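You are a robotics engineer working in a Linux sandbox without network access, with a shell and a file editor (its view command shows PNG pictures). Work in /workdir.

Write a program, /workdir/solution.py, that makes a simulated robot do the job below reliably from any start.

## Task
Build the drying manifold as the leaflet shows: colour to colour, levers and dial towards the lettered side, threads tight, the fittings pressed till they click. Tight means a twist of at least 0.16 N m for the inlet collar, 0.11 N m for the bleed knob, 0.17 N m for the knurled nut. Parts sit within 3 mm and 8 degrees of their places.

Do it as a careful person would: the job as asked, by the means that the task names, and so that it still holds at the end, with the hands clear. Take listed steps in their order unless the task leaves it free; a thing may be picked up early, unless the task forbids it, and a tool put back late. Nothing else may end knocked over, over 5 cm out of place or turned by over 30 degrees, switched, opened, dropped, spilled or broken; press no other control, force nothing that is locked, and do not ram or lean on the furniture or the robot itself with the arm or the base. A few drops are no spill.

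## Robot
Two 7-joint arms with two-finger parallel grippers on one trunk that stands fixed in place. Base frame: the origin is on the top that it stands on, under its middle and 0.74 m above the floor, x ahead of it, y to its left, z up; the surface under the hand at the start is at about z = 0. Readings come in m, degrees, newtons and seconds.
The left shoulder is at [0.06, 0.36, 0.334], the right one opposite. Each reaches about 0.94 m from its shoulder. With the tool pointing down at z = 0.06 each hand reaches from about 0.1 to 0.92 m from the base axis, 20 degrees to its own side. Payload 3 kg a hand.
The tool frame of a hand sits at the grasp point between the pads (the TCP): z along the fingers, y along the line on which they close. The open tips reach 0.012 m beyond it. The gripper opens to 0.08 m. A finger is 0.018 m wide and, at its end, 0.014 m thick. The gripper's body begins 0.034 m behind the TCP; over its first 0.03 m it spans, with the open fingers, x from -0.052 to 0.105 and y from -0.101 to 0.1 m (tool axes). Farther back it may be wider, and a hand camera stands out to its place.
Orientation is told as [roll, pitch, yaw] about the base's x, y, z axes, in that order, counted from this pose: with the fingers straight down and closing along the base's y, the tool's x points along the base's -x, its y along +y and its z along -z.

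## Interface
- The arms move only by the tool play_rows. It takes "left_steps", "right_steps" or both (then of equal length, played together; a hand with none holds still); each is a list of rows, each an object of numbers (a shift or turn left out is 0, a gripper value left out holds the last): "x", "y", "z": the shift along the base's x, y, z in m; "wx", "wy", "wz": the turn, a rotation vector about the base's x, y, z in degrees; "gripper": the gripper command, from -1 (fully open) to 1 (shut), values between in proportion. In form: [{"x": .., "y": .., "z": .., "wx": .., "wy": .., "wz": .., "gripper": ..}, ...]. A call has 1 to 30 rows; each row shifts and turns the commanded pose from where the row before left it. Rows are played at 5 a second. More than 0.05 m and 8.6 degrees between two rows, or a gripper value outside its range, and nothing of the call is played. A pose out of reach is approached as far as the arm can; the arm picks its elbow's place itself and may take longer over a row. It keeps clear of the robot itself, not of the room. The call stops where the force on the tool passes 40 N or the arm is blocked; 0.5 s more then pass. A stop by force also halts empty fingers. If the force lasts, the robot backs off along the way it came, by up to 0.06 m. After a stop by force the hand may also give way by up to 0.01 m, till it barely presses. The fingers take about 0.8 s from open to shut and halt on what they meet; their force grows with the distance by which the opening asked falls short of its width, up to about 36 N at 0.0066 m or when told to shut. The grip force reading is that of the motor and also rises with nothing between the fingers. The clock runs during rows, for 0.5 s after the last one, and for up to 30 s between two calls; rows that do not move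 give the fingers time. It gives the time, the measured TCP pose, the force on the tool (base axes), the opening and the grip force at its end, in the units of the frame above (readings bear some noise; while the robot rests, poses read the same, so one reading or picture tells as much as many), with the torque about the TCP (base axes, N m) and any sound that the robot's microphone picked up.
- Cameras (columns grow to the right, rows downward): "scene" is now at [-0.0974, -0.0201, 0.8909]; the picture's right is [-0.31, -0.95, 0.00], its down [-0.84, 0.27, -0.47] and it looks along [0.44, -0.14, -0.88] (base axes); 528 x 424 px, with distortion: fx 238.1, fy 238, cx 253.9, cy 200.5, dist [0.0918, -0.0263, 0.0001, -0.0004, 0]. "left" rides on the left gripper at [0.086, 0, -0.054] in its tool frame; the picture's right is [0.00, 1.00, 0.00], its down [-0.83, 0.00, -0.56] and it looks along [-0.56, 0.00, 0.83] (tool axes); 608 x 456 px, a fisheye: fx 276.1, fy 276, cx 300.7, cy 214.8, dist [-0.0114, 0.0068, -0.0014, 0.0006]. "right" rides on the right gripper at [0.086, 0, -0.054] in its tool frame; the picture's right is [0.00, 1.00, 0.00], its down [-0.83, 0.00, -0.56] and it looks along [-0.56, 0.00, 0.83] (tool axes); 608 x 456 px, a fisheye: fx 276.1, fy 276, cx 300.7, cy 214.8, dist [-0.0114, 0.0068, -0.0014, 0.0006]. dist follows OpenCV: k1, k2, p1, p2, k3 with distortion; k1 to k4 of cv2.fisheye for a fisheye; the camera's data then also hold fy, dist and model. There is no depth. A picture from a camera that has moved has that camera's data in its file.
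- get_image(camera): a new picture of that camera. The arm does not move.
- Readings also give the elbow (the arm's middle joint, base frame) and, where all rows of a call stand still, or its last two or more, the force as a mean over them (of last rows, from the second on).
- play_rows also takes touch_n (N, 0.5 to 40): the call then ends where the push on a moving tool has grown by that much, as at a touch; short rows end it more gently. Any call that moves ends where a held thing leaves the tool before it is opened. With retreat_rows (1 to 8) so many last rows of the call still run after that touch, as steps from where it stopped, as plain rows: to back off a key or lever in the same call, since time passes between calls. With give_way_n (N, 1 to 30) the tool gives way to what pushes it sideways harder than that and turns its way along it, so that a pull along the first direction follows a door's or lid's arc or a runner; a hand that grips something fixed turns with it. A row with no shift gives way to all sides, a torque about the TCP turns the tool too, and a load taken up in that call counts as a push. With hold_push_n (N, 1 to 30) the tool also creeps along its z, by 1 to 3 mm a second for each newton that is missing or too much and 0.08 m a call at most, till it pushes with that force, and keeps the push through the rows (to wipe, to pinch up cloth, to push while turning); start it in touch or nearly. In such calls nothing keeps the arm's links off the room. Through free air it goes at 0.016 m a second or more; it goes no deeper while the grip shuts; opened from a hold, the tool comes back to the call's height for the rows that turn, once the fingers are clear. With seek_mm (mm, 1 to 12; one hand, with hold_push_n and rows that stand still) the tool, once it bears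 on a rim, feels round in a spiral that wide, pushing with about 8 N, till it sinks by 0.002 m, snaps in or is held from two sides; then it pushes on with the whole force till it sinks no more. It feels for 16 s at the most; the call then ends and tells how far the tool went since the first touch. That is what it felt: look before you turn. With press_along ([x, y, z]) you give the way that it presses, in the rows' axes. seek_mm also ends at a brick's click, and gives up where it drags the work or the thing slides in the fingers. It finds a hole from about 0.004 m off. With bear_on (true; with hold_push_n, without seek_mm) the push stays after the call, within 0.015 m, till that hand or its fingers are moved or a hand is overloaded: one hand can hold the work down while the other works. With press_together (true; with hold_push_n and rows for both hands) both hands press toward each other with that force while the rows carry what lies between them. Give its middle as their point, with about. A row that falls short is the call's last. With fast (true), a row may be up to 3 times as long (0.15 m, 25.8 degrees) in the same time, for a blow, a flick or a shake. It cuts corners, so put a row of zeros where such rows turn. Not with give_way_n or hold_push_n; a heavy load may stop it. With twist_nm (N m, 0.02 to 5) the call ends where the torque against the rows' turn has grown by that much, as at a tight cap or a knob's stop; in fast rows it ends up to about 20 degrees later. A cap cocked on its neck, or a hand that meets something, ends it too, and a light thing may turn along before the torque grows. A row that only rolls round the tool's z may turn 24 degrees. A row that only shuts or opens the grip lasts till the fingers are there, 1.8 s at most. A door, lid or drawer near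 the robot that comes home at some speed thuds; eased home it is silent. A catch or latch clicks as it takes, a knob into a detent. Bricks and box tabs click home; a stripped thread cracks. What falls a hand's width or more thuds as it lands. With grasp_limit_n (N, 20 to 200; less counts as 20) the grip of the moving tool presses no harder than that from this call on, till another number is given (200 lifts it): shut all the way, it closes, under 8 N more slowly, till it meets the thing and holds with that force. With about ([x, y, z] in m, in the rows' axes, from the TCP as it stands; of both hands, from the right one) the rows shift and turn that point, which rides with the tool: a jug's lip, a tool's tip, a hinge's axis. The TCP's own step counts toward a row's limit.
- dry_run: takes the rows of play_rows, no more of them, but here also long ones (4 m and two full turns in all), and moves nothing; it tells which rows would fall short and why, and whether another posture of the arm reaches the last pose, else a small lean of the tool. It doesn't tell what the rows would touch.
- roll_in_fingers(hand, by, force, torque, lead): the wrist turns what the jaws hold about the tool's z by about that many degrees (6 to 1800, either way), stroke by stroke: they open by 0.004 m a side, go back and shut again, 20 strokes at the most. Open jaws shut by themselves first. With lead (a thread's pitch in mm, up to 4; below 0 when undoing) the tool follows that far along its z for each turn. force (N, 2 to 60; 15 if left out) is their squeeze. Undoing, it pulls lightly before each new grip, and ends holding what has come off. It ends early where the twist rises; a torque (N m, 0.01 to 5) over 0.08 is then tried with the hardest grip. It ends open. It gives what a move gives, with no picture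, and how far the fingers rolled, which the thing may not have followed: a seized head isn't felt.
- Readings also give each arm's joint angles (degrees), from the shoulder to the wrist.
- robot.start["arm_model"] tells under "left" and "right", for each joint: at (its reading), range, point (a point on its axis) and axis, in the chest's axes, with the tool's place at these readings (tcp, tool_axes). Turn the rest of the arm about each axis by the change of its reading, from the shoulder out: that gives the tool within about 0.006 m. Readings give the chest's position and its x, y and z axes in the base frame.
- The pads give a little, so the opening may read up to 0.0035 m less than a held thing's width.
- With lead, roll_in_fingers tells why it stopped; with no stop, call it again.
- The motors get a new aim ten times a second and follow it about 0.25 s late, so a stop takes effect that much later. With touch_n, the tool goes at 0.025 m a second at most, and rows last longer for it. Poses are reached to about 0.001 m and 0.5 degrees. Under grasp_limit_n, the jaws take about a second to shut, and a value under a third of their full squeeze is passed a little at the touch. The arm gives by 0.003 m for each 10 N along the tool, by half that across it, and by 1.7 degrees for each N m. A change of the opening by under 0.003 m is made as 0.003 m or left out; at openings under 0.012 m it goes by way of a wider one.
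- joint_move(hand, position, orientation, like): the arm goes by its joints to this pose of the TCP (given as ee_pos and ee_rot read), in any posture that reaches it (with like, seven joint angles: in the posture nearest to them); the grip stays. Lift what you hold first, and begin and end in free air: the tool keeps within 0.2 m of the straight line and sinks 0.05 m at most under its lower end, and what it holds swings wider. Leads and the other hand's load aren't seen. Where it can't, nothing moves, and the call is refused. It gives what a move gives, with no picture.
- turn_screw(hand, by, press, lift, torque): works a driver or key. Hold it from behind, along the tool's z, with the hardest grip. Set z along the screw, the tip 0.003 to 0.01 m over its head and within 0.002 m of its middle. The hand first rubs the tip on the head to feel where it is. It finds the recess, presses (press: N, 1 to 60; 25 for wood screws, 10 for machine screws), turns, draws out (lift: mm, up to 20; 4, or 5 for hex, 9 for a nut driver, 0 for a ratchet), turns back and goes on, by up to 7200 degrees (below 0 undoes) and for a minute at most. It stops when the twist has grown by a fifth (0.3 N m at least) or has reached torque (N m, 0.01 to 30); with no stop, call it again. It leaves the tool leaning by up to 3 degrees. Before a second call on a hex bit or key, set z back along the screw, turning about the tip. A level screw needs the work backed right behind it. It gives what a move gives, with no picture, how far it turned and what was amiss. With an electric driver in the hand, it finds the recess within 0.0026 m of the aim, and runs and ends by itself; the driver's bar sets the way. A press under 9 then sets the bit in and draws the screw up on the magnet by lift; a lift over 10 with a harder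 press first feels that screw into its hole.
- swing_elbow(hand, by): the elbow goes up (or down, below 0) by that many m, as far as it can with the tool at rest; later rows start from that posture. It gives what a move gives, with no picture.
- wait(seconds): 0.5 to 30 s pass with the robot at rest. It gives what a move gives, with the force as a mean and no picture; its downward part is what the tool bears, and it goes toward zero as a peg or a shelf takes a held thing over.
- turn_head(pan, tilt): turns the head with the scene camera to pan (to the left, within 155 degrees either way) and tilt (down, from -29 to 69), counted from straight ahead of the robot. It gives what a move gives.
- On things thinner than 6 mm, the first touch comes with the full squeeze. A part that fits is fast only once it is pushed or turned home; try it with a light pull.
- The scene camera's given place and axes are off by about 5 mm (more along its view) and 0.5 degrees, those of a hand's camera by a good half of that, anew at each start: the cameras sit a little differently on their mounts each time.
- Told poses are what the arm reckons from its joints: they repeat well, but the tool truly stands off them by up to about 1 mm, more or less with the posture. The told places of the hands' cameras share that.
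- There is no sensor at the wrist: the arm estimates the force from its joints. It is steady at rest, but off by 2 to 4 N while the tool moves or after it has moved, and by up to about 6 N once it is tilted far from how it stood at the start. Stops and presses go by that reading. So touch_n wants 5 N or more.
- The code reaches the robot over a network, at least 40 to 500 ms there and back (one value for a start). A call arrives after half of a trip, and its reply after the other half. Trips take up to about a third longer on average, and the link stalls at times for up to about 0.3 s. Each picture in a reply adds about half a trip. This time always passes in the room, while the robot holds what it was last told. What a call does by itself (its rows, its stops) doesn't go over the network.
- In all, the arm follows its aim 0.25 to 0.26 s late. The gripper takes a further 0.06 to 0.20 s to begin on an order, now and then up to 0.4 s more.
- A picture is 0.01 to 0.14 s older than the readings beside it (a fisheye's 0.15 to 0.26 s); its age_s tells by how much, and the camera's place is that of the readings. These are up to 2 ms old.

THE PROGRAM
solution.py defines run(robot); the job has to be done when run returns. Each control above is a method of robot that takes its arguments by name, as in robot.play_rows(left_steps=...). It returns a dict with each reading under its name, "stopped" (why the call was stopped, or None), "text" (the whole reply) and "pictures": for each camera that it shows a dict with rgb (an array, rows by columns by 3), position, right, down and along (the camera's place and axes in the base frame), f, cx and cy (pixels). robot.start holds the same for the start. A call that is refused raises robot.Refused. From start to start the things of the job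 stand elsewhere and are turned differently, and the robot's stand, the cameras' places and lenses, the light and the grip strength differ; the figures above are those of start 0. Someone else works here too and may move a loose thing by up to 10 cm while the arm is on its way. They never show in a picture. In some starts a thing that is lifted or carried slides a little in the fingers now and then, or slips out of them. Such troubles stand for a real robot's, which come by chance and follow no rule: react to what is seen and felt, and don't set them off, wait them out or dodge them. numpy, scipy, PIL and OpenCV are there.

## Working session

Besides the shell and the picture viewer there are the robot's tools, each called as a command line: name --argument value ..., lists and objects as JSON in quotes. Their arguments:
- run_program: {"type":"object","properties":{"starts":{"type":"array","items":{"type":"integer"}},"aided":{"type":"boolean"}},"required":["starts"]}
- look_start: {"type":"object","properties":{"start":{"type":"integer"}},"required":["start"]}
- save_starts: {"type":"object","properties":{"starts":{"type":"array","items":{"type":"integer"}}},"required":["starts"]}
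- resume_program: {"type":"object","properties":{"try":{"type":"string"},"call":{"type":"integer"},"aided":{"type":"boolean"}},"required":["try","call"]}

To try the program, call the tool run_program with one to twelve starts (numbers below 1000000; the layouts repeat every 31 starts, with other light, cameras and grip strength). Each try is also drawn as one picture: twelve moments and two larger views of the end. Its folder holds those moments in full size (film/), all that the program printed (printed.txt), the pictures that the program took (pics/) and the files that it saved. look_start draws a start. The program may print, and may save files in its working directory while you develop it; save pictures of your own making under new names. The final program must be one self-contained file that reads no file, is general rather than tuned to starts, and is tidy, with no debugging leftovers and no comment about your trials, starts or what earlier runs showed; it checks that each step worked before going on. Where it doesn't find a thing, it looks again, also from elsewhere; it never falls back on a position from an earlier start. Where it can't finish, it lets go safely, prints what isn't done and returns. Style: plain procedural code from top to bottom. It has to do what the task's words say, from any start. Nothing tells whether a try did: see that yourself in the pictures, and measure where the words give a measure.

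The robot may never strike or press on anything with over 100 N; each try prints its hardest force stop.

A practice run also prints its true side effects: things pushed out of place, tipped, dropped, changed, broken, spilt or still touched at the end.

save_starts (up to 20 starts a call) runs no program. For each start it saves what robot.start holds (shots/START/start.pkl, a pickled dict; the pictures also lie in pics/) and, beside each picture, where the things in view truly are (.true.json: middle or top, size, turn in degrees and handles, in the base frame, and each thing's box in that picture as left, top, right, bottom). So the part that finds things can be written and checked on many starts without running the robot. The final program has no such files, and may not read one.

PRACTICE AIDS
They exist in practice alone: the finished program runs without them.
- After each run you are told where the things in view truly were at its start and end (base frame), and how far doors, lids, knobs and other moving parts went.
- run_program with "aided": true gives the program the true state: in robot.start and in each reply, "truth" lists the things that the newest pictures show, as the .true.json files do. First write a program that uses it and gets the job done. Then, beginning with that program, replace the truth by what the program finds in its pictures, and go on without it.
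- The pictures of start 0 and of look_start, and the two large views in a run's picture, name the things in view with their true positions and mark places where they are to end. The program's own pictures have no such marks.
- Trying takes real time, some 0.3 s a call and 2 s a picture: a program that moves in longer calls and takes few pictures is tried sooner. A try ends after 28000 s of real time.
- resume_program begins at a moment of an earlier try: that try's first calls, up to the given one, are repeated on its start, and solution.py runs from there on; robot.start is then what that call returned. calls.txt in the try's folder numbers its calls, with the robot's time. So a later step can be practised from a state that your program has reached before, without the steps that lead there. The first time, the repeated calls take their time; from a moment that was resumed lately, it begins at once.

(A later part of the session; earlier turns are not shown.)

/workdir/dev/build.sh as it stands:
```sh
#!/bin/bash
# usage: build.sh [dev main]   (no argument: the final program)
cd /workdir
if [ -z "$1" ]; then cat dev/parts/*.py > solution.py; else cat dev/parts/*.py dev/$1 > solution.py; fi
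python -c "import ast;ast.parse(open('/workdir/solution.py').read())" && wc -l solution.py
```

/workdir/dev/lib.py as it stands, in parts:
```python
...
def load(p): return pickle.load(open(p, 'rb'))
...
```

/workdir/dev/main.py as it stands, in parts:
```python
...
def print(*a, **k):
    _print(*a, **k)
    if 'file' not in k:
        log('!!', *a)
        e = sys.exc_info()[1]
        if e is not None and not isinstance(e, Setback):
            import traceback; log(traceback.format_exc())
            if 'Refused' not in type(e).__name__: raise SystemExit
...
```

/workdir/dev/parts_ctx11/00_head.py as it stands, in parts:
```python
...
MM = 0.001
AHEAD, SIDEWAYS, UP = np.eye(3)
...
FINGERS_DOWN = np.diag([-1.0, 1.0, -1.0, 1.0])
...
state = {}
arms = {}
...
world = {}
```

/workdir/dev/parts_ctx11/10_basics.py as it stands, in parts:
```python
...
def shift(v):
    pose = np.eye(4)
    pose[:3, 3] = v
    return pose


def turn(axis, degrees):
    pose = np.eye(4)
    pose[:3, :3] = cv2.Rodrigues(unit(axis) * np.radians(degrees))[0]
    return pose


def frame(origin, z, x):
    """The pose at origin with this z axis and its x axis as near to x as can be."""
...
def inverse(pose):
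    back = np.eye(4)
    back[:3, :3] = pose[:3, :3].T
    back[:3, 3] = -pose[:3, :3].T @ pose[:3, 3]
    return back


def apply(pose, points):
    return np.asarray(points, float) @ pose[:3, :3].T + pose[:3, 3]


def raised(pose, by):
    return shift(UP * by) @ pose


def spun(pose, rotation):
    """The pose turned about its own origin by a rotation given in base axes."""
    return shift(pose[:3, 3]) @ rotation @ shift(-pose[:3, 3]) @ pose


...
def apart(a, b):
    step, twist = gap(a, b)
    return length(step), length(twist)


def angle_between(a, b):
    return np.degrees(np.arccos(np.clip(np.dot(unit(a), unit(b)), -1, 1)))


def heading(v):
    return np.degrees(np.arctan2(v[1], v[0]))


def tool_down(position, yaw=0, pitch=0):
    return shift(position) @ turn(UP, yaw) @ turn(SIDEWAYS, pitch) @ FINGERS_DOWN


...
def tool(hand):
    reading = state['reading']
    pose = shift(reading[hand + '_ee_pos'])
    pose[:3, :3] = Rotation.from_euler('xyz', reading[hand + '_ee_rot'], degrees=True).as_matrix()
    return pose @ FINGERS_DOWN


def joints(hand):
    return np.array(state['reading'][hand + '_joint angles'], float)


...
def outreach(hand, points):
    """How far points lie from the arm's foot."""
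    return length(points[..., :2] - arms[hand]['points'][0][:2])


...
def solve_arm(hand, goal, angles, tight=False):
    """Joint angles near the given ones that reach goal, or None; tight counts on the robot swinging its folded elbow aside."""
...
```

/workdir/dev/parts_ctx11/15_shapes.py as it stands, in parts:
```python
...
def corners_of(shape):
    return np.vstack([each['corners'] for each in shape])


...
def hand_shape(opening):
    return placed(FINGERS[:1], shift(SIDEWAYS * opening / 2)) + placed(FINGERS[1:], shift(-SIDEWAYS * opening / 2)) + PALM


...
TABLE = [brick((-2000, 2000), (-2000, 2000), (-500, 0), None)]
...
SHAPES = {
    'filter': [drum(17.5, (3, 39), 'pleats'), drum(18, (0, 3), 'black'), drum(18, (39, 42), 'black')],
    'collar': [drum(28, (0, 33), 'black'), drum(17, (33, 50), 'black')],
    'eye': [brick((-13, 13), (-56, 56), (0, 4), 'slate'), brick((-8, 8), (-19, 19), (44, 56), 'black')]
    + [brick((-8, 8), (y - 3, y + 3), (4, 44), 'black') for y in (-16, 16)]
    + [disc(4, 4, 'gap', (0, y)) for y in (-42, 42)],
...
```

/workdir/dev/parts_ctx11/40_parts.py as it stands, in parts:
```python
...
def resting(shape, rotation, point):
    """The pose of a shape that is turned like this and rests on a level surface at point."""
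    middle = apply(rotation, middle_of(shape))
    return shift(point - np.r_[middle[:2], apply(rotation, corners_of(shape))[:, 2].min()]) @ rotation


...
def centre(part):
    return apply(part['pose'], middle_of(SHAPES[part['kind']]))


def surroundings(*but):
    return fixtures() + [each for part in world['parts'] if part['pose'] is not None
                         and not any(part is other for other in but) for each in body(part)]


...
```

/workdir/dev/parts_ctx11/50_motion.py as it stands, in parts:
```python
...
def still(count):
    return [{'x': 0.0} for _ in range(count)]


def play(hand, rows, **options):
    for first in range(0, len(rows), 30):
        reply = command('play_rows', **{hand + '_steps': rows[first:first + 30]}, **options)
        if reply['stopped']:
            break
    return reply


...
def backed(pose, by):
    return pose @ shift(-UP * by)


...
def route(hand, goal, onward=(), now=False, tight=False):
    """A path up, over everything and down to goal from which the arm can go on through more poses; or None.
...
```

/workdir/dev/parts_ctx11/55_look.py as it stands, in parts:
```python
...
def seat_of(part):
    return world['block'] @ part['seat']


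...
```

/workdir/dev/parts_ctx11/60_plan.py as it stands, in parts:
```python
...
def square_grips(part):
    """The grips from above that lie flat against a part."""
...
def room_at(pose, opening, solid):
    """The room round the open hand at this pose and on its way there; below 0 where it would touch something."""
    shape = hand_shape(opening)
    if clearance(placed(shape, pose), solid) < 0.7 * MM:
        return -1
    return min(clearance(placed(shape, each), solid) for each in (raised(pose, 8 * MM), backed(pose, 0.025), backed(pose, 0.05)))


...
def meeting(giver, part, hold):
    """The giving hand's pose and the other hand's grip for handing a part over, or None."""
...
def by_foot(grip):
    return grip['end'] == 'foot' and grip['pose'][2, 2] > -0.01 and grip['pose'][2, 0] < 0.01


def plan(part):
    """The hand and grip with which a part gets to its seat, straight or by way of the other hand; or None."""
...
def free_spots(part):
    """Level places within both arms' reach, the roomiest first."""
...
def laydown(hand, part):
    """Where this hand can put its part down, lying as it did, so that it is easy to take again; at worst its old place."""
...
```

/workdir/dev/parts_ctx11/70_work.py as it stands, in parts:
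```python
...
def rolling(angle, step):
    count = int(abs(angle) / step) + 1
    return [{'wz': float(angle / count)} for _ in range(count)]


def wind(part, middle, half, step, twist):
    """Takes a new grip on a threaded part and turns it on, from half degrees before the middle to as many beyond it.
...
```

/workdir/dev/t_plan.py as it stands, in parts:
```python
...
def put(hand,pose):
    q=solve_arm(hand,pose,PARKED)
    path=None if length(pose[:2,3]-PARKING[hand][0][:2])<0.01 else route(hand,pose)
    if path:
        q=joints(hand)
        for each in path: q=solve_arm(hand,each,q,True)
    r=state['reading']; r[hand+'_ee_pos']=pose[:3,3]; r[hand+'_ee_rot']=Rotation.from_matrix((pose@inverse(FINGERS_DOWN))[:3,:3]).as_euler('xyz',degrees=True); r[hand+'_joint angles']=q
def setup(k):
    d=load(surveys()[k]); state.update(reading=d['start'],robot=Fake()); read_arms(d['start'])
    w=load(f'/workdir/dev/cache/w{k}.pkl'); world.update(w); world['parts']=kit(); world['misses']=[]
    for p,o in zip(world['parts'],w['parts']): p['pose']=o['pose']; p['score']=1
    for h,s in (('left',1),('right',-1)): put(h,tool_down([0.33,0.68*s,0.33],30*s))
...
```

```bash
cd /workdir && cat > dev/exp2.py <<'EOF'


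def run(robot):
    state.update(robot=robot, reading=robot.start, clicked=False)
    hand = 'left'
    def show(tag):
        r = state['reading']
        print(tag, str(r['stopped'])[:90], np.round(np.array(r['left_ee_pos']) * 1000, 1), r['left_ee_rot'], r['left_ft_force'], r['left_moment'], round(r['left_width'] * 1000, 1), r.get('heard'))
    show('start'); print(state['reading']['left_joint angles'])
    middle = spun(tool(hand), turn(UP, -33))
    part = dict(hand=hand, width=0.025, rolled=0)
    play(hand, rolling(-66, 23) + still(2), twist_nm=0.3); show('first')
    _play = play
    def logged(hand, rows, **options):
        r = _play(hand, rows, **options)
        if len(rows) > 2: show('   ' + str(options))
        return r
    globals()['play'] = logged
    for args in [(12, 12.5, 0.2)] * 4 + [(33, 23, 0.3)] * 9 + [(12, 12.5, 0.2)] * 3:
        print(args, wind(part, middle, *args), round(part['rolled']))
    r = robot.get_image(camera='left')
    print([(t['name'], t['centre'], t['yaw']) for t in r['truth'] if 'nut' in t['name']])
EOF
dev/build.sh exp2.py; grep -n "^def tool\b\|^def tool(" -A8 dev/parts/*.py | head -20; sed -n 76,126p dev/parts/15_shapes.py
```

```text
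1967 solution.py
dev/parts/10_basics.py:84:def tool(hand):
dev/parts/10_basics.py-85-    reading = state['reading']
dev/parts/10_basics.py-86-    pose = shift(reading[hand + '_ee_pos'])
dev/parts/10_basics.py-87-    pose[:3, :3] = Rotation.from_euler('xyz', reading[hand + '_ee_rot'], degrees=True).as_matrix()
dev/parts/10_basics.py-88-    return pose @ FINGERS_DOWN
dev/parts/10_basics.py-89-
dev/parts/10_basics.py-90-
dev/parts/10_basics.py-91-def joints(hand):
dev/parts/10_basics.py-92-    return np.array(state['reading'][hand + '_joint angles'], float)
        brick((-52, -20), (-18, 18), (-48, -84), None),
        piece([(x, y, z) for y in (-16, 16) for x, z in ((98, -48), (111, -68), (75, -62), (90, -100))], None),
        piece([(x, y, z) for y in (-10, 10) for x, z in ((82, -65), (28, -87), (28, -102), (85, -80))], None),
        drum(48, (-100, -260), None)]


def hand_shape(opening):
    return placed(FINGERS[:1], shift(SIDEWAYS * opening / 2)) + placed(FINGERS[1:], shift(-SIDEWAYS * opening / 2)) + PALM


PORTS = [('red', 120), ('blue', 72), ('black', 24), ('yellow', -24), ('black', -72), ('green', -120)]
PORT_ROW, BACK_ROW = -38, 28
BORE, STUDS, GAUGE_HOLE, KNOB_HOLE = 112, (50, -34), -78, -124
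BLOCK_TOP, BOARD_TOP, RACK_FLOOR = 49 * MM, 9 * MM, 12 * MM
FAINT, LIKE_ENOUGH, SURE = 0.22, 0.3, 0.4

BLOCK_BODY = [brick((-64, 64), (-150, 150), (-40, -0.1), 'orange')]
BLOCK_FACE = BLOCK_BODY + [disc(15, 0, colour, (PORT_ROW, y)) for colour, y in PORTS]
BLOCK = BLOCK_FACE + [drum(23.5, (0, 8), 'black', (BACK_ROW, BORE))] + [
    drum(2.4, (0, 21), 'mirror', (BACK_ROW, y)) for y in STUDS]
BOARD = [brick((-169, 169), (-317, 317), (-9, 0), 'wood'),
         brick((-47, 55), (166, 310), (0, 16), 'rack'), brick((-40, 55), (-314, -170), (0, 16), 'rack')]
TABLE = [brick((-2000, 2000), (-2000, 2000), (-500, 0), None)]
LEAFLET = [piece([(x, y, z) for y in (-213, 213) for x, z in ((171, -9), (326, 262), (335, 262), (335, -9))], None)]
ARM_FOOT = [drum(62, (0, 400), None), piece([(x, y * side, z) for side in (1, -1) for x, y, z in (
    (74, 30, 0), (45, 72, 0), (-150, 97, 0), (62, 25, 140), (25, 62, 140), (-150, 70, 110))], None)]


def valve(colour):
    return [drum(10, (13, 48), colour), drum(5.8, (0, 13), colour), brick((14.5, 18), (-3.5, 3.5), (16.5, 38.5), 'lever')]


def tail(colour):
    return [drum(8.5, (13, 26), colour), drum((4, 4.6, 4.6), (0, 2.5, 13), colour), drum((6, 6, 4.2), (26, 40, 46), colour)]


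SHAPES = {
    'filter': [drum(17.5, (3, 39), 'pleats'), drum(18, (0, 3), 'black'), drum(18, (39, 42), 'black')],
    'collar': [drum(28, (0, 33), 'black'), drum(17, (33, 50), 'black')],
    'eye': [brick((-13, 13), (-56, 56), (0, 4), 'slate'), brick((-8, 8), (-19, 19), (44, 56), 'black')]
    + [brick((-8, 8), (y - 3, y + 3), (4, 44), 'black') for y in (-16, 16)]
    + [disc(4, 4, 'gap', (0, y)) for y in (-42, 42)],
    'nut': [drum(12.5, (7, 19), 'mirror'), drum(8, (0, 7), 'mirror'), disc(12.5, 19, 'steel'), disc(12.5, 7, 'steel'),
            disc(8, 0, 'steel'), disc(3, 19.1, 'hole'), disc(3, -0.1, 'hole')],
    'knob': [drum(13, (12, 26), 'mirror'), drum(3.5, (0, 12), 'brass'), disc(13, 26, 'white'), disc(13, 12, 'white')],
    'gauge': [drum(20, (-9, 9), 'mirror', (0, 45), 0), drum(7, (13, 26), 'brass'), drum(5, (0, 13), 'brass'),
              disc(20, 9, 'face', (0, 45), 0), disc(20, -9, 'face', (0, 45), 0), disc(2.2, 9.2, 'hole', (0, 45), 0)],
    'stopper': [drum(10, (13, 28), 'black'), drum(5.8, (0, 13), 'black')]}
COLOURS = [colour for colour, _ in PORTS if colour != 'black']
SHAPES.update({colour + ' valve': valve(colour) for colour in COLOURS})
SHAPES.update({colour + ' tail': tail(colour) for colour in COLOURS})
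```

resume_program --try "038_start218" --call 475 --aided true

```text
start 218: the program ran to its end; ended at 915 s after 50 calls; force stops 0; side effects: mf nut1 is still touched; picture: runs/039_start218/film.png
truly, at the start (base frame, m): manifold block middle [0.405, 0.02, 0.04], turned -90.0 degrees; pleated filter middle [0.478, 0.225, 0.03], turned -90.0 degrees; hanging eye middle [0.26, -0.054, 0.037], turned 177.0 degrees; inlet collar middle [0.55, 0.305, 0.03], turned -94.0 degrees; knurled nut middle [0.192, -0.196, 0.019], turned -31.0 degrees; knurled nut middle [0.139, -0.099, 0.01], turned 159.0 degrees; bleed knob middle [0.496, -0.226, 0.022], turned 118.0 degrees; pressure gauge middle [0.42, -0.274, 0.042], turned -170.0 degrees; blanking stopper middle [0.295, 0.212, 0.019], turned -126.0 degrees; blanking stopper middle [0.436, 0.206, 0.019], turned -82.0 degrees; red valve middle [0.308, 0.013, 0.017], turned 24.0 degrees; blue valve middle [0.389, 0.31, 0.036], turned -90.0 degrees; yellow valve middle [0.268, 0.12, 0.017], turned 109.0 degrees; green valve middle [0.501, 0.043, 0.017], turned -109.0 degrees; red hose tail middle [0.44, -0.181, 0.017], turned 167.0 degrees; blue hose tail middle [0.338, -0.308, 0.009], turned 178.0 degrees
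truly, at the end (base frame, m): manifold block middle [0.405, 0.021, 0.04], turned -90.0 degrees; pleated filter middle [0.433, 0.133, 0.054], turned -91.0 degrees; hanging eye middle [0.434, 0.029, 0.077], turned 90.0 degrees; inlet collar middle [0.432, 0.133, 0.074], turned -69.0 degrees; knurled nut middle [0.192, -0.196, 0.019], turned -31.0 degrees; knurled nut middle [0.432, 0.071, 0.064], turned 40.0 degrees; bleed knob middle [0.496, -0.226, 0.022], turned 118.0 degrees; pressure gauge middle [0.42, -0.274, 0.042], turned -170.0 degrees; blanking stopper middle [0.296, 0.212, 0.019], turned -126.0 degrees; blanking stopper middle [0.436, 0.206, 0.019], turned -82.0 degrees; red valve middle [0.309, 0.013, 0.017], turned 26.0 degrees; blue valve middle [0.389, 0.31, 0.036], turned -90.0 degrees; yellow valve middle [0.269, 0.12, 0.017], turned 111.0 degrees; green valve middle [0.245, 0.008, 0.017], turned -179.0 degrees; red hose tail middle [0.265, -0.142, 0.018], turned 30.0 degrees; blue hose tail middle [0.338, -0.308, 0.009], turned 178.0 degrees
5, -0.01, -0.14] 24.0 None
   {'twist_nm': 0.3} None [433.   70.8  75.5] [-0.2, 0.0, -123.0] [-0.7, 0.6, 2.5] [-0.03, -0.21, 0.03] 24.0 None
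(33, 23, 0.3) False 426
   {} None [433.   70.8  75.6] [-0.2, -0.2, -57.2] [-1.1, -1.1, 1.9] [0.01, 0.17, -0.14] 23.8 None
   {'twist_nm': 0.3} stopped in row 4 (left hand): the torque grew by the amount asked; the commanded pose is n [433.   70.8  75.4] [0.0, -0.2, -114.2] [-0.4, -1.4, 0.7] [0.28, 0.08, -0.12] 23.8 None
(33, 23, 0.3) True 483
   {} None [433.   70.8  76. ] [-0.3, -0.2, -57.1] [0.5, -0.3, 1.8] [0.09, 0.07, -0.13] 23.8 None
   {'twist_nm': 0.3} stopped in row 2 (left hand): the torque grew by the amount asked; the commanded pose is n [433.1  70.5  76. ] [-0.2, -0.3, -66.3] [0.0, -0.9, 0.7] [-0.12, -0.1, 0.09] 23.8 None
(33, 23, 0.3) True 492
   {} None [433.1  70.5  75.8] [-0.2, -0.3, -57.5] [-0.8, 2.1, 2.1] [-0.09, -0.09, -0.12] 24.0 None
   {'twist_nm': 0.3} stopped in row 2 (left hand): the torque grew by the amount asked; the commanded pose is n [433.   70.6  76. ] [0.1, -0.2, -68.9] [1.0, -0.8, 0.3] [0.24, 0.1, 0.17] 23.8 None
(33, 23, 0.3) True 504
   {} None [433.1  70.6  75.8] [-0.2, -0.1, -57.0] [-1.5, -0.5, 1.2] [0.05, -0.02, -0.09] 24.2 None
   {'twist_nm': 0.3} stopped in row 3 (left hand): the torque grew by the amount asked; the commanded pose is n [432.9  70.7  75.9] [0.0, 0.0, -90.8] [1.2, 0.1, 1.3] [-0.02, 0.12, -0.08] 23.8 None
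(33, 23, 0.3) True 537
   {} None [432.9  70.9  75.6] [-0.1, -0.1, -78.1] [0.7, -0.3, 1.4] [0.36, -0.02, -0.04] 24.2 None
   {'twist_nm': 0.2} stopped in row 3 (left hand): the torque grew by the amount asked; the commanded pose is n [433.   70.9  75.8] [0.0, 0.0, -94.6] [-1.9, -1.6, 0.9] [-0.08, -0.33, -0.07] 23.8 None
(12, 12.5, 0.2) True 554
   {} None [433.   70.7  75.4] [-0.1, -0.1, -77.9] [0.1, 0.8, 1.3] [0.18, 0.0, 0.1] 24.2 None
   {'twist_nm': 0.2} stopped in row 3 (left hand): the torque grew by the amount asked; the commanded pose is n [432.9  70.9  75.5] [0.0, 0.0, -100.6] [-0.1, -0.4, 1.7] [0.11, -0.01, 0.08] 24.0 None
(12, 12.5, 0.2) True 576
   {} None [432.9  71.   75.3] [-0.1, -0.1, -78.1] [0.4, -1.8, 2.2] [0.25, -0.04, 0.21] 24.2 None
   {'twist_nm': 0.2} stopped in row 4 (left hand): the torque grew by the amount asked; the commanded pose is n [432.9  70.9  75.4] [0.0, 0.1, -99.7] [1.7, -0.2, 1.1] [0.21, 0.3, 0.0] 23.8 None
(12, 12.5, 0.2) True 598
[('knurled nut', [0.192, -0.196, 0.019], -31.0), ('knurled nut', [0.432, 0.071, 0.064], 40.0)]
```

```bash
cd /workdir && cat runs/039_start218/printed.txt | cut -c1-230 | sed 's/stopped in row/stop/; s/(left hand): the torque grew by the amount asked; the commanded pose is n//' | head -42; for d in runs/037_start*; do python dev/lg.py $(basename $d) 2>/dev/null | grep "screwed" | awk '{printf "%s/%s ", $2,$4}'; echo; done
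```

```text
start None [433.3  70.7  75.5] [-0.1, -0.1, -57.2] [-0.2, 1.3, 1.7] [0.03, -0.05, -0.13] 23.8 None
[17.8, 17.9, 17.7, 142.0, -14.4, 21.5, -9.1]
first stop 3  [433.4  70.7  75.4] [-0.1, 0.0, -78.8] [0.3, -1.0, 0.9] [0.28, 0.07, 0.0] 23.8 None
   {} None [433.4  70.7  75.3] [-0.1, 0.0, -78.0] [-0.1, 0.8, 0.9] [0.06, 0.08, 0.06] 23.8 None
   {'twist_nm': 0.2} None [433.4  70.7  75.2] [-0.1, 0.0, -102.2] [-0.7, 0.0, 0.4] [0.13, -0.16, 0.15] 23.8 None
(12, 12.5, 0.2) False 24
   {} None [433.3  70.7  75.6] [-0.1, -0.1, -77.9] [0.5, 0.5, 0.9] [0.12, 0.02, 0.02] 23.8 None
   {'twist_nm': 0.2} None [433.4  70.7  75.5] [0.0, -0.1, -102.2] [0.9, 0.6, 0.2] [0.13, 0.16, 0.04] 23.8 None
(12, 12.5, 0.2) False 48
   {} None [433.2  70.5  76.2] [-0.1, -0.2, -78.1] [0.9, 0.4, -0.5] [0.17, -0.04, 0.23] 24.2 None
   {'twist_nm': 0.2} None [433.1  70.5  76.1] [-0.1, -0.2, -102.1] [0.7, 0.5, 0.8] [0.02, 0.08, -0.04] 24.2 None
(12, 12.5, 0.2) False 72
   {} None [433.4  71.3  75.5] [-0.1, 0.1, -78.0] [0.2, 1.4, 0.0] [0.16, -0.02, 0.08] 24.2 None
   {'twist_nm': 0.2} None [433.6  71.3  75.5] [-0.1, -0.1, -102.3] [0.4, -1.2, 2.1] [0.38, -0.03, -0.1] 24.2 None
(12, 12.5, 0.2) False 96
   {} None [433.6  70.8  76.2] [-0.3, -0.3, -57.0] [-0.2, 0.6, -0.2] [-0.17, -0.01, 0.09] 23.8 None
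   {'twist_nm': 0.3} None [433.4  70.8  76. ] [-0.3, -0.2, -123.1] [0.2, -1.1, 1.7] [0.26, -0.07, 0.14] 23.8 None
(33, 23, 0.3) False 162
   {} None [433.1  70.9  75.5] [-0.1, 0.0, -57.2] [-1.5, -0.2, 2.2] [0.09, 0.2, 0.07] 23.8 None
   {'twist_nm': 0.3} None [433.3  71.   75.4] [-0.2, 0.2, -123.3] [0.8, 0.6, -0.6] [0.04, 0.1, -0.06] 23.8 None
(33, 23, 0.3) False 228
   {} None [433.2  70.7  75.7] [-0.2, -0.1, -57.2] [-1.3, -1.0, 1.4] [0.07, -0.13, -0.04] 24.2 None
   {'twist_nm': 0.3} None [433.1  70.8  75.5] [-0.2, -0.3, -123.2] [0.5, 0.2, 1.8] [0.12, 0.14, -0.06] 24.0 None
(33, 23, 0.3) False 294
   {} None [433.1  70.7  75.8] [-0.1, 0.0, -57.1] [-3.1, -0.9, 0.7] [0.21, -0.02, -0.03] 24.2 None
   {'twist_nm': 0.3} None [433.   70.7  75.6] [-0.1, 0.1, -123.3] [1.7, -1.0, 0.7] [0.18, 0.12, -0.07] 24.2 None
(33, 23, 0.3) False 360
   {} None [433.   70.8  75.7] [-0.2, -0.2, -57.0] [-1.5, -0.8, 1.7] [0.05, -0.01, -0.14] 24.0 None
   {'twist_nm': 0.3} None [433.   70.8  75.5] [-0.2, 0.0, -123.0] [-0.7, 0.6, 2.5] [-0.03, -0.21, 0.03] 24.0 None
(33, 23, 0.3) False 426
   {} None [433.   70.8  75.6] [-0.2, -0.2, -57.2] [-1.1, -1.1, 1.9] [0.01, 0.17, -0.14] 23.8 None
   {'twist_nm': 0.3} stop 4  [433.   70.8  75.4] [0.0, -0.2, -114.2] [-0.4, -1.4, 0.7] [0.28, 0.08, -0.12] 23.8 None
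(33, 23, 0.3) True 483
   {} None [433.   70.8  76. ] [-0.3, -0.2, -57.1] [0.5, -0.3, 1.8] [0.09, 0.07, -0.13] 23.8 None
   {'twist_nm': 0.3} stop 2  [433.1  70.5  76. ] [-0.2, -0.3, -66.3] [0.0, -0.9, 0.7] [-0.12, -0.1, 0.09] 23.8 None
(33, 23, 0.3) True 492
   {} None [433.1  70.5  75.8] [-0.2, -0.3, -57.5] [-0.8, 2.1, 2.1] [-0.09, -0.09, -0.12] 24.0 None
   {'twist_nm': 0.3} stop 2  [433.   70.6  76. ] [0.1, -0.2, -68.9] [1.0, -0.8, 0.3] [0.24, 0.1, 0.17] 23.8 None
(33, 23, 0.3) True 504
   {} None [433.1  70.6  75.8] [-0.2, -0.1, -57.0] [-1.5, -0.5, 1.2] [0.05, -0.02, -0.09] 24.2 None
   {'twist_nm': 0.3} stop 3  [432.9  70.7  75.9] [0.0, 0.0, -90.8] [1.2, 0.1, 1.3] [-0.02, 0.12, -0.08] 23.8 None
(33, 23, 0.3) True 537
True/1076 True/2188 True/2188 True/2178 
True/1080 True/2185 True/2195 True/2180 
True/1082 True/2194 True/2217 True/2152 

True/1079 True/2203 True/2219 
True/1081 True/2204 True/2198 True/2185 
True/1082 True/2225 True/2219 True/2181 
True/1083 True/2211 True/2195 True/2177 
True/1075 True/2188 True/2188 True/2183 
True/1079 True/2208 True/2183 
True/1090 True/2187 True/2209 True/2200 
True/1094 True/2209 True/2199 True/2172 
```

```bash
cd /workdir && cat dev/t_plan.py dev/t_ck.py; sed -n 95,156p dev/parts/10_basics.py; grep -n "^def surroundings" -B22 -A12 dev/parts/*.py | cut -d- -f3- | cut -c1-170
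```

```text
exec(open('/workdir/dev/lib.py').read())
from multiprocessing import Pool
class Fake:
    Refused=KeyError
    def dry_run(self,**k): return {'every row is in reach':1}
def put(hand,pose):
    q=solve_arm(hand,pose,PARKED)
    path=None if length(pose[:2,3]-PARKING[hand][0][:2])<0.01 else route(hand,pose)
    if path:
        q=joints(hand)
        for each in path: q=solve_arm(hand,each,q,True)
    r=state['reading']; r[hand+'_ee_pos']=pose[:3,3]; r[hand+'_ee_rot']=Rotation.from_matrix((pose@inverse(FINGERS_DOWN))[:3,:3]).as_euler('xyz',degrees=True); r[hand+'_joint angles']=q
def setup(k):
    d=load(surveys()[k]); state.update(reading=d['start'],robot=Fake()); read_arms(d['start'])
    w=load(f'/workdir/dev/cache/w{k}.pkl'); world.update(w); world['parts']=kit(); world['misses']=[]
    for p,o in zip(world['parts'],w['parts']): p['pose']=o['pose']; p['score']=1
    for h,s in (('left',1),('right',-1)): put(h,tool_down([0.33,0.68*s,0.33],30*s))
def desc(p,c):
    g=c[1]; return f"{c[0][0]}{g['end'][0]}{angle_between((p['pose']@g['pose'])[:3,2],-UP):.0f}/{(g['opening']-g['width'])*1000:.0f}"
def topview(p,half=.11,cell=.0011):
    c=centre(p); g=level_grid(c,half,half,cell); h=heights(surroundings(p),g); m=heights(body(p),g)>0
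    im=cv2.applyColorMap(np.uint8(np.clip(h*2500,0,255)),cv2.COLORMAP_JET)[...,::-1].copy(); im[m]=255
    return np.ascontiguousarray(im[::-1,::-1])
name=lambda p:''.join(w[:3] for w in p['kind'].split())
out=[]
def locate(p): pass
def pick(h,p,g):
    out.append(f"[{name(p)} {h[0]}{g['end'][0]}{g['cost']:.0f}]"); p['tried'].append((h,p['pose']@g['pose'])); p.update(hand=h,hold=inverse(g['pose']),rested=p['pose'],last=centre(p),pose=None)
def put_down(p):
    h=p['hand']; pose=laydown(h,p)@p['hold']; p['hand']=None
    if apart(pose,p['rested'])[0]<1e-6: out.append('NOPLACE')
    p['pose']=pose
def push(p,h,start,step,sink=0): out.append(f"<{'roll' if sink else 'push'} {name(p)}>"); p["tried"].append((h,start)); p["pose"]=shift((0.5 if sink else 0.8)*step)@p['pose']
def one(k):
    setup(k); t0=time.time(); out[:]=[f'{k}:']; ims=[]
    def stuck(p): out.append(f'**{name(p)} STUCK**'); ims.append(label(topview(p),f"{k} {name(p)} {centre(p)[:2]}"))
    for p in world['parts']:
        if p['pose'] is None: out.append(f'?{name(p)}'); continue
        try: prepare(p)
        except Setback: stuck(p)
    out.append('|')
    for p in world['parts']:
        if p['pose'] is not None:
            try:
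                for _ in range(6):
                    c=plan(p)
                    if c: break
                    free(p)
                require(c,'')
                if c[1]['cost']>5: out.append(f"({name(p)} {c[1]['cost']:.0f})")
            except Setback: stuck(p)
        p.update(pose=seat_of(p),mounted=True,seater='left')
    print(*out,f'{time.time()-t0:.0f}s',flush=True)
    return ims
if __name__=='__main__':
    R=sum(Pool(2).map(one,[int(a) for a in sys.argv[1:]] or list(surveys()),1),[])
    if R: save('/tmp/a.png',tile(R[:40],6))
exec(open('/workdir/dev/t_plan.py').read().split("if __name__")[0])
def from_ck(run, n):
    c = load(f'/workdir/runs/{run}/ck_{n}.pkl'); world.update(c['world']); cameras.update(c['cameras']); arms.update(c['arms'])
    f = sorted(glob.glob(f'/workdir/runs/{run}/confirm_*.pkl'))[0]
    state.update(reading=load(f)['reading'], robot=Fake())
    for h,s in (('left',1),('right',-1)): put(h,tool_down([0.33,0.68*s,0.33],30*s))
    return world['parts'][c['i']]
def read_arms(start):
    """Keeps each arm's joint axes and limits, in the base frame."""
    chest = shift(start['chest position'])
    chest[:3, :3] = np.transpose(start['chest axes'])
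    for hand in HANDS:
        model = start['arm_model'][hand]
        home = shift(model['tcp'])
        home[:3, :3] = np.transpose(model['tool_axes'])
        arms[hand] = dict(points=apply(chest, model['point']), axes=unit(model['axis']) @ chest[:3, :3].T,
                          at=np.array(model['at']), limits=np.array(model['range']).T, home=chest @ home)


def outreach(hand, points):
    """How far points lie from the arm's foot."""
    return length(points[..., :2] - arms[hand]['points'][0][:2])


def arm_at(hand, angles):
    """The tool pose, the joints' points and their axes at these joint angles."""
    arm = arms[hand]
    pose, points, axes = np.eye(4), np.empty((7, 3)), np.empty((7, 3))
    for k, by in enumerate(np.radians(angles - arm['at'])):
        point, axis = arm['points'][k], arm['axes'][k]
        points[k], axes[k] = pose[:3, :3] @ point + pose[:3, 3], pose[:3, :3] @ axis
        step = np.eye(4)
        step[:3, :3] = cv2.Rodrigues(axis * by)[0]
        step[:3, 3] = point - step[:3, :3] @ point
        pose = pose @ step
    return pose @ arm['home'], points, axes


def solve_arm(hand, goal, angles, tight=False):
    """Joint angles near the given ones that reach goal, or None; tight counts on the robot swinging its folded elbow aside."""
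    low, high = arms[hand]['limits']
    for count in range(12):
        pose, points, axes = arm_at(hand, angles)
        error = np.r_[goal[:3, 3] - pose[:3, 3], 0.3 * cv2.Rodrigues(goal[:3, :3] @ pose[:3, :3].T)[0][:, 0]]
        if count > 1 and length(error) < 0.0015:
            return angles
        jacobian = np.vstack([cross(axes, pose[:3, 3] - points).T, 0.3 * axes.T])
        pseudo = jacobian.T @ np.linalg.inv(jacobian @ jacobian.T + 2e-4 * np.eye(6))
        ease = np.maximum(low + 20 - angles, 0) - np.maximum(angles - high + 20, 0) - angles * ELBOW_PULL
        step = np.degrees(pseudo @ error) + (np.eye(7) - pseudo @ jacobian) @ ease * 0.6 ** count
        angles = np.clip(angles + step * min(1, 25 / (abs(step).max() + 1e-9)), low + 1.5, high - 1.5 + ELBOW_RESERVE * tight)
    return None


def clear_of_robot(hand, angles):
    """Whether the arm keeps its distance from the head's mast and from the other arm's shoulder."""
    pose, points, _ = arm_at(hand, angles)
    points = np.vstack([points[[3, 5]], apply(pose, [(0, 0, -0.13), (0, 0.08, -0.07), (0, -0.08, -0.07), (0.09, 0, -0.07)])])
    return all((length(points[:, :2] - column) > room).all() for column, room in (
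        (MAST, (0.19, 0.11, 0.11, 0.09, 0.09, 0.08)), (arms[OTHER[hand]]['points'][0][:2], (0.3, 0.215, 0.2, 0.13, 0.13, 0.13))))


def follow(hand, path, angles, tight):
    """Whether the arm can keep to a path from these joint angles."""
    for index, pose in enumerate(path):
        angles = solve_arm(hand, pose, angles, tight)
        if angles is None or (index > 0 and not clear_of_robot(hand, angles)):
            return False
    return True
    standing = {'valve': range(0, 360, 45), 'gauge': range(0, 180, 15), 'eye': range(0, 180, 10)}.get(family(kind), [0])
    ways = [turn(UP, yaw) for yaw in standing]
    if kind not in ('eye', 'gauge', 'filter'):
        ways += [turn(UP, yaw) @ turn(AHEAD, 180) for yaw in standing]
    rolls = (68, -68) if family(kind) == 'valve' else (0,)
    return ways + [turn(UP, yaw) @ turn(SIDEWAYS, 90) @ turn(UP, roll) for yaw in range(0, 360, 15) for roll in rolls]


def resting(shape, rotation, point):
    """The pose of a shape that is turned like this and rests on a level surface at point."""
    middle = apply(rotation, middle_of(shape))
    return shift(point - np.r_[middle[:2], apply(rotation, corners_of(shape))[:, 2].min()]) @ rotation


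def body(part):
    return placed(SHAPES[part['kind']], part['pose'])


def centre(part):
    return apply(part['pose'], middle_of(SHAPES[part['kind']]))


dev/parts/40_parts.py:33:def surroundings(*but):
    return fixtures() + [each for part in world['parts'] if part['pose'] is not None
                         and not any(part is other for other in but) for each in body(part)]


def views_of(point, views, screens, count):
    """The nearest views that show the space round a point."""
    ring = point + np.array([(0, 0, 0), (0.012, 0, 0), (-0.012, 0, 0), (0, 0.012, 0), (0, -0.012, 0)])
    showing = [view for view in views if in_sight(view, ring, screens).sum() >= 3]
    return sorted(showing, key=lambda view: length(view['pose'][:3, 3] - point))[:count]


def salience(view, paint):
```

```bash
cd /workdir && export OMP_NUM_THREADS=1 OPENBLAS_NUM_THREADS=1 && dev/build.sh >/dev/null && cat > dev/t_218.py <<'EOF'
exec(open('/workdir/dev/t_ck.py').read())
setup(1)
P=world['parts']
for p in P[:13]: p.update(pose=seat_of(p),mounted=True,seater='left')
def lying(p,c,yaw): p['pose']=resting(SHAPES[p['kind']],turn(UP,yaw)@turn(SIDEWAYS,90),np.r_[c[:2],c[2]])
print([ (p['kind'],centre(p).round(3)) for p in P[13:]])
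for yaw in (30,120,210,300):
    for h,s in (('left',1),('right',-1)): put(h,tool_down([0.33,0.68*s,0.33],30*s))
    p=P[13]; p.update(hand=None,tried=[])
    lying(p,[0.265,-0.142,0.009],yaw); lying(P[15],[0.226,0.065,0.009],-60+yaw-30); lying(P[16],[0.245,0.008,0.009],0); lying(P[14],[0.338,-0.308,0.0],178+yaw-30)
    c=plan(p)
    if not c: print(yaw,'no plan'); continue
    h,g=c; goal=p['pose']@g['pose']
    print(yaw,h,g['end'],round(g['cost'],1),'lean',round(angle_between(goal[:3,2],-UP)),'yaw',round(heading(goal[:3,0])),'outreach',outreach(h,goal[:3,3]).round(3))
    put(h,backed(goal,0.05)); q=joints(h)
    for e in (goal,raised(goal,0.04)): q=solve_arm(h,e,q,True)
    print('  q',None if q is None else q.round())
    r=state['reading']; e=raised(goal,.04); r[h+'_ee_pos']=e[:3,3]; r[h+'_ee_rot']=Rotation.from_matrix((e@inverse(FINGERS_DOWN))[:3,:3]).as_euler('xyz',degrees=True); r[h+'_joint angles']=q
    p.update(hand=h,hold=inverse(g['pose']),rested=p['pose'],last=centre(p),pose=None)
    print('  meeting',meeting(h,p,p['hold']) is not None)
    print('  spots',len(free_spots(p)), 'laydown',laydown(h,p)[:3,3].round(3))
    put(h,tool_down([0.33,-0.68,0.33],-30))
    gl=laydown(h,p); print('  parked laydown',gl[:3,3].round(3), route(h,raised(gl,.04),[gl],now=True) is not None)
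EOF
python dev/t_218.py; python - <<'EOF'
import cv2,numpy as np,json
a=[cv2.imread(f'/workdir/runs/038_start218/pics/{n}.png') for n in ('1342_left','1355_right')]
cv2.imwrite('/tmp/a.png',np.hstack(a))
print(json.load(open('/workdir/runs/038_start218/pics/1355_right.json')))
EOF
ls runs/038_start218/pics | grep png | sort -n | tail -8
```

```text
[('red tail', array([ 0.44, -0.18,  0.02])), ('blue tail', array([ 0.34, -0.31,  0.01])), ('yellow tail', array([ 0.48, -0.17,  0.02])), ('green tail', array([ 0.34, -0.22,  0.04]))]
30 left foot 0.0 lean 0 yaw -150 outreach 0.544
  q [ 59.  27.   9. 128.  -9.  26. 105.]
  meeting True
  spots 20 laydown [ 0.27 -0.05  0.02]
  parked laydown [ 0.26 -0.15  0.02] False
120 no plan
210 no plan
300 no plan
{'position': [0.1859, 0.1253, 0.0636], 'right': [0.8559, 0.5172, 0.0031], 'down': [0.1881, -0.3169, 0.9296], 'along': [0.4818, -0.7951, -0.3685], 'f': 276.1, 'cx': 300.7, 'cy': 214.8, 'fy': 276.0, 'dist': [-0.0114, 0.0068, -0.0014, 0.0006], 'model': 'fisheye', 'age_s': 0.253}
1284_right.png
1293_right.png
1298_left.png
1302_left.png
1312_left.png
1334_right.png
1342_left.png
1355_right.png
```

View /tmp/a.png

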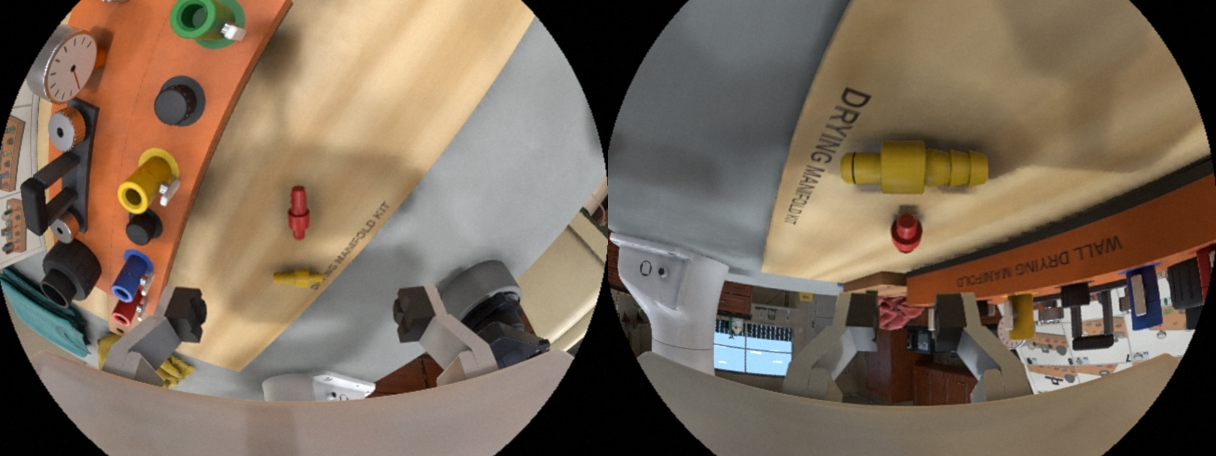

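```bash
cd /workdir && export OMP_NUM_THREADS=1 OPENBLAS_NUM_THREADS=1 && cat > dev/t_218.py <<'EOF'
exec(open('/workdir/dev/t_ck.py').read())
import json
setup(1)
P=world['parts']
for p in P[:13]: p.update(pose=seat_of(p),mounted=True,seater='left')
def lying(p,c,yaw): p['pose']=resting(SHAPES[p['kind']],turn(UP,yaw)@turn(SIDEWAYS,90),np.r_[c[:2],c[2]])
j=json.load(open('/workdir/runs/038_start218/pics/1355_right.json'))
r,d,a=(np.array(j[k]) for k in ('right','down','along'))
T=np.eye(4); T[:3,1]=r; T[:3,0]=-0.83*d-0.56*a; T[:3,2]=-0.56*d+0.83*a
T=frame(0*UP,T[:3,2],T[:3,0]); T[:3,3]=j['position']-T[:3,:3]@[0.086,0,-0.054]
G=backed(T,-0.05); print(G.round(3))
p=P[13]; lying(P[15],[0.226,0.065,0.009],30); lying(P[16],[0.245,-0.1,0.009],0); lying(P[14],[0.338,-0.308,0.0],88)
yaw=heading(G[:3,2])+180
lying(p,[0,0,0.009],yaw)
gs=[g for g in square_grips(p) if by_foot(g) and apart(shift(-(p['pose']@g['pose'])[:3,3])@p['pose']@g['pose'],shift(-G[:3,3])@G)[1]<3]
g=gs[0]; p['pose']=shift((G-p['pose']@g['pose'])[:3,3]*(1,1,0))@p['pose']; print(centre(p))
c=plan(p); print(c[0],c[1]['cost'],(p['pose']@c[1]['pose']).round(3))
h='right'; g=dict(g,pose=inverse(p['pose'])@G)
put(h,backed(G,0.05)); q=joints(h); print(q.round())
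for e in (G,raised(G,0.04)): q=solve_arm(h,e,q,True)
print('  q',None if q is None else q.round(), arms[h]['limits'])
r=state['reading']; e=raised(G,.04); r[h+'_ee_pos']=e[:3,3]; r[h+'_ee_rot']=Rotation.from_matrix((e@inverse(FINGERS_DOWN))[:3,:3]).as_euler('xyz',degrees=True); r[h+'_joint angles']=q
p.update(hand=h,hold=inverse(g['pose']),rested=p['pose'],last=centre(p),pose=None)
print('  meeting',meeting(h,p,p['hold']) is not None)
print('  spots',len(free_spots(p)), 'laydown',laydown(h,p)[:3,3].round(3))
put(h,tool_down([0.33,-0.68,0.33],-30))
print('  parked meeting',meeting(h,p,p['hold']) is not None)
gl=laydown(h,p); print('  parked laydown',gl[:3,3].round(3), route(h,raised(gl,.04),[gl],now=True) is not None)
shape, hold, solid = SHAPES[p['kind']], p['hold'], surroundings(p) + TABLE
opening = min(np.ptp(apply(hold, corners_of(shape))[:, 1]) + 8 * MM, 0.08)
for spot in free_spots(p):
    o=[]
    for yaw in (0, 90, -90, 180, 45, -45, 135, -135):
        pose = resting(shape, turn(UP, yaw) @ shift(-p['rested'][:3, 3]) @ p['rested'], spot)
        goal = pose @ inverse(hold)
        goal = raised(goal, max(0, spot[2] + 1.5 * MM - apply(goal, corners_of(hand_shape(opening)))[:, 2].min()))
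        o.append(f"{room_at(goal, opening, solid)*1000:.0f}/{int(route(h, raised(goal, 0.04), [goal, backed(goal, 0.05), raised(backed(goal, 0.05), 0.1)]) is not None)}")
    print(spot.round(3),*o)
EOF
python dev/t_218.py
```

```text
[[-0.42  0.86  0.29  0.25]
 [ 0.71  0.52 -0.48  0.01]
 [-0.56  0.   -0.82  0.03]
 [ 0.    0.    0.    1.  ]]Traceback (most recent call last):
  File "/workdir/dev/t_218.py", line 16, in <module>
    g=gs[0]; p['pose']=shift((G-p['pose']@g['pose'])[:3,3]*(1,1,0))@p['pose']; print(centre(p))
      ~~^^^
IndexError: list index out of range
```

```bash
cd /workdir && export OMP_NUM_THREADS=1 OPENBLAS_NUM_THREADS=1 && sed -i 's/^yaw=heading(G\[:3,2\])+180/yaw=heading(G[:3,2])/' dev/t_218.py && python dev/t_218.py
```

```text
[[-0.42  0.86  0.29  0.25]
 [ 0.71  0.52 -0.48  0.01]
 [-0.56  0.   -0.82  0.03]
 [ 0.    0.    0.    1.  ]]
[0.26 0.   0.02]
left 4.077951131674019 [[-0.52  0.85 -0.    0.26]
 [ 0.85  0.52 -0.    0.01]
 [ 0.   -0.   -1.    0.03]
 [ 0.    0.    0.    1.  ]]
[-32. -63. 112. 130.  41.  60. 106.]
  q [-29. -71. 109. 133.  49.  63.  98.] [[-164.  -99. -164.    6. -164.  -33. -209.]
 [ 164.   99.  164.  174.  164.  179.  119.]]
  meeting True
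  spots 20 laydown [ 0.22 -0.    0.03]
  parked meeting True
  parked laydown [0.25 0.01 0.03] False
[ 0.26 -0.04  0.01] 4/0 10/0 -1000/1 -1000/1 10/0 -1000/1 -1000/0 -1000/1
[ 0.29 -0.01  0.01] -1000/0 10/0 -1000/1 -1000/1 10/0 -1000/1 -1000/0 -1000/1
[0.29 0.03 0.01] -1000/0 10/0 -1000/1 -1000/1 10/0 -1000/1 -1000/0 -1000/1
[ 0.29 -0.04  0.01] -1000/0 10/0 -1000/1 -1000/1 10/0 -1000/1 -1000/0 -1000/1
[ 0.23 -0.01  0.01] 10/0 10/0 -1000/1 -1000/1 10/0 -1000/1 10/0 -1000/1
[0.29 0.06 0.01] -1000/0 9/0 -1000/1 -1000/1 10/0 -1000/1 -1000/0 -1000/1
[0.29 0.1  0.01] 3/0 9/0 -1000/1 -1000/1 10/0 -1000/1 -1000/0 -1000/1
[ 0.23 -0.06  0.01] 10/0 7/0 -1000/1 -1000/1 10/0 -1000/1 8/0 -1000/1
[0.26 0.12 0.01] 10/0 10/0 -1000/1 -1000/1 10/0 -1000/1 -1000/0 -1000/1
[0.29 0.13 0.01] 10/0 7/0 -1000/1 -1000/1 10/0 -1000/1 -1000/0 -1000/1
[0.23 0.02 0.01] 9/0 10/0 -1000/1 -1000/1 -1000/0 -1000/1 4/0 -1000/1
[ 0.27 -0.15  0.01] -1000/0 10/0 -1000/1 -1000/1 10/0 -1000/1 10/0 -1000/1
[ 0.3  -0.08  0.01] -1000/0 10/0 -1000/1 -1000/1 10/0 -1000/1 1/0 -1000/1
[0.28 0.16 0.01] 10/0 10/0 -1000/1 -1000/1 10/0 -1000/1 -1000/0 -1000/1
[0.23 0.12 0.01] 3/0 7/0 -1000/1 -1000/1 10/0 -1000/1 10/0 -1000/1
[ 0.3  -0.12  0.01] -1000/0 -1000/0 -1000/1 -1000/1 10/0 -1000/1 -1000/0 -1000/1
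[0.26 0.04 0.01] 4/0 -1000/0 -1000/1 -1000/1 -1000/0 -1000/1 -1000/0 -1000/1
[0.16 0.   0.  ] 7/0 10/0 -1000/1 -1000/0 10/0 -1000/1 -1000/0 -1000/1
[ 0.16 -0.04  0.  ] 7/0 10/0 -1000/1 -1000/0 10/0 -1000/1 -1000/0 -1000/1
[0.16 0.04 0.  ] 7/0 10/0 -1000/1 -1000/0 10/0 -1000/1 -1000/0 -1000/1
```

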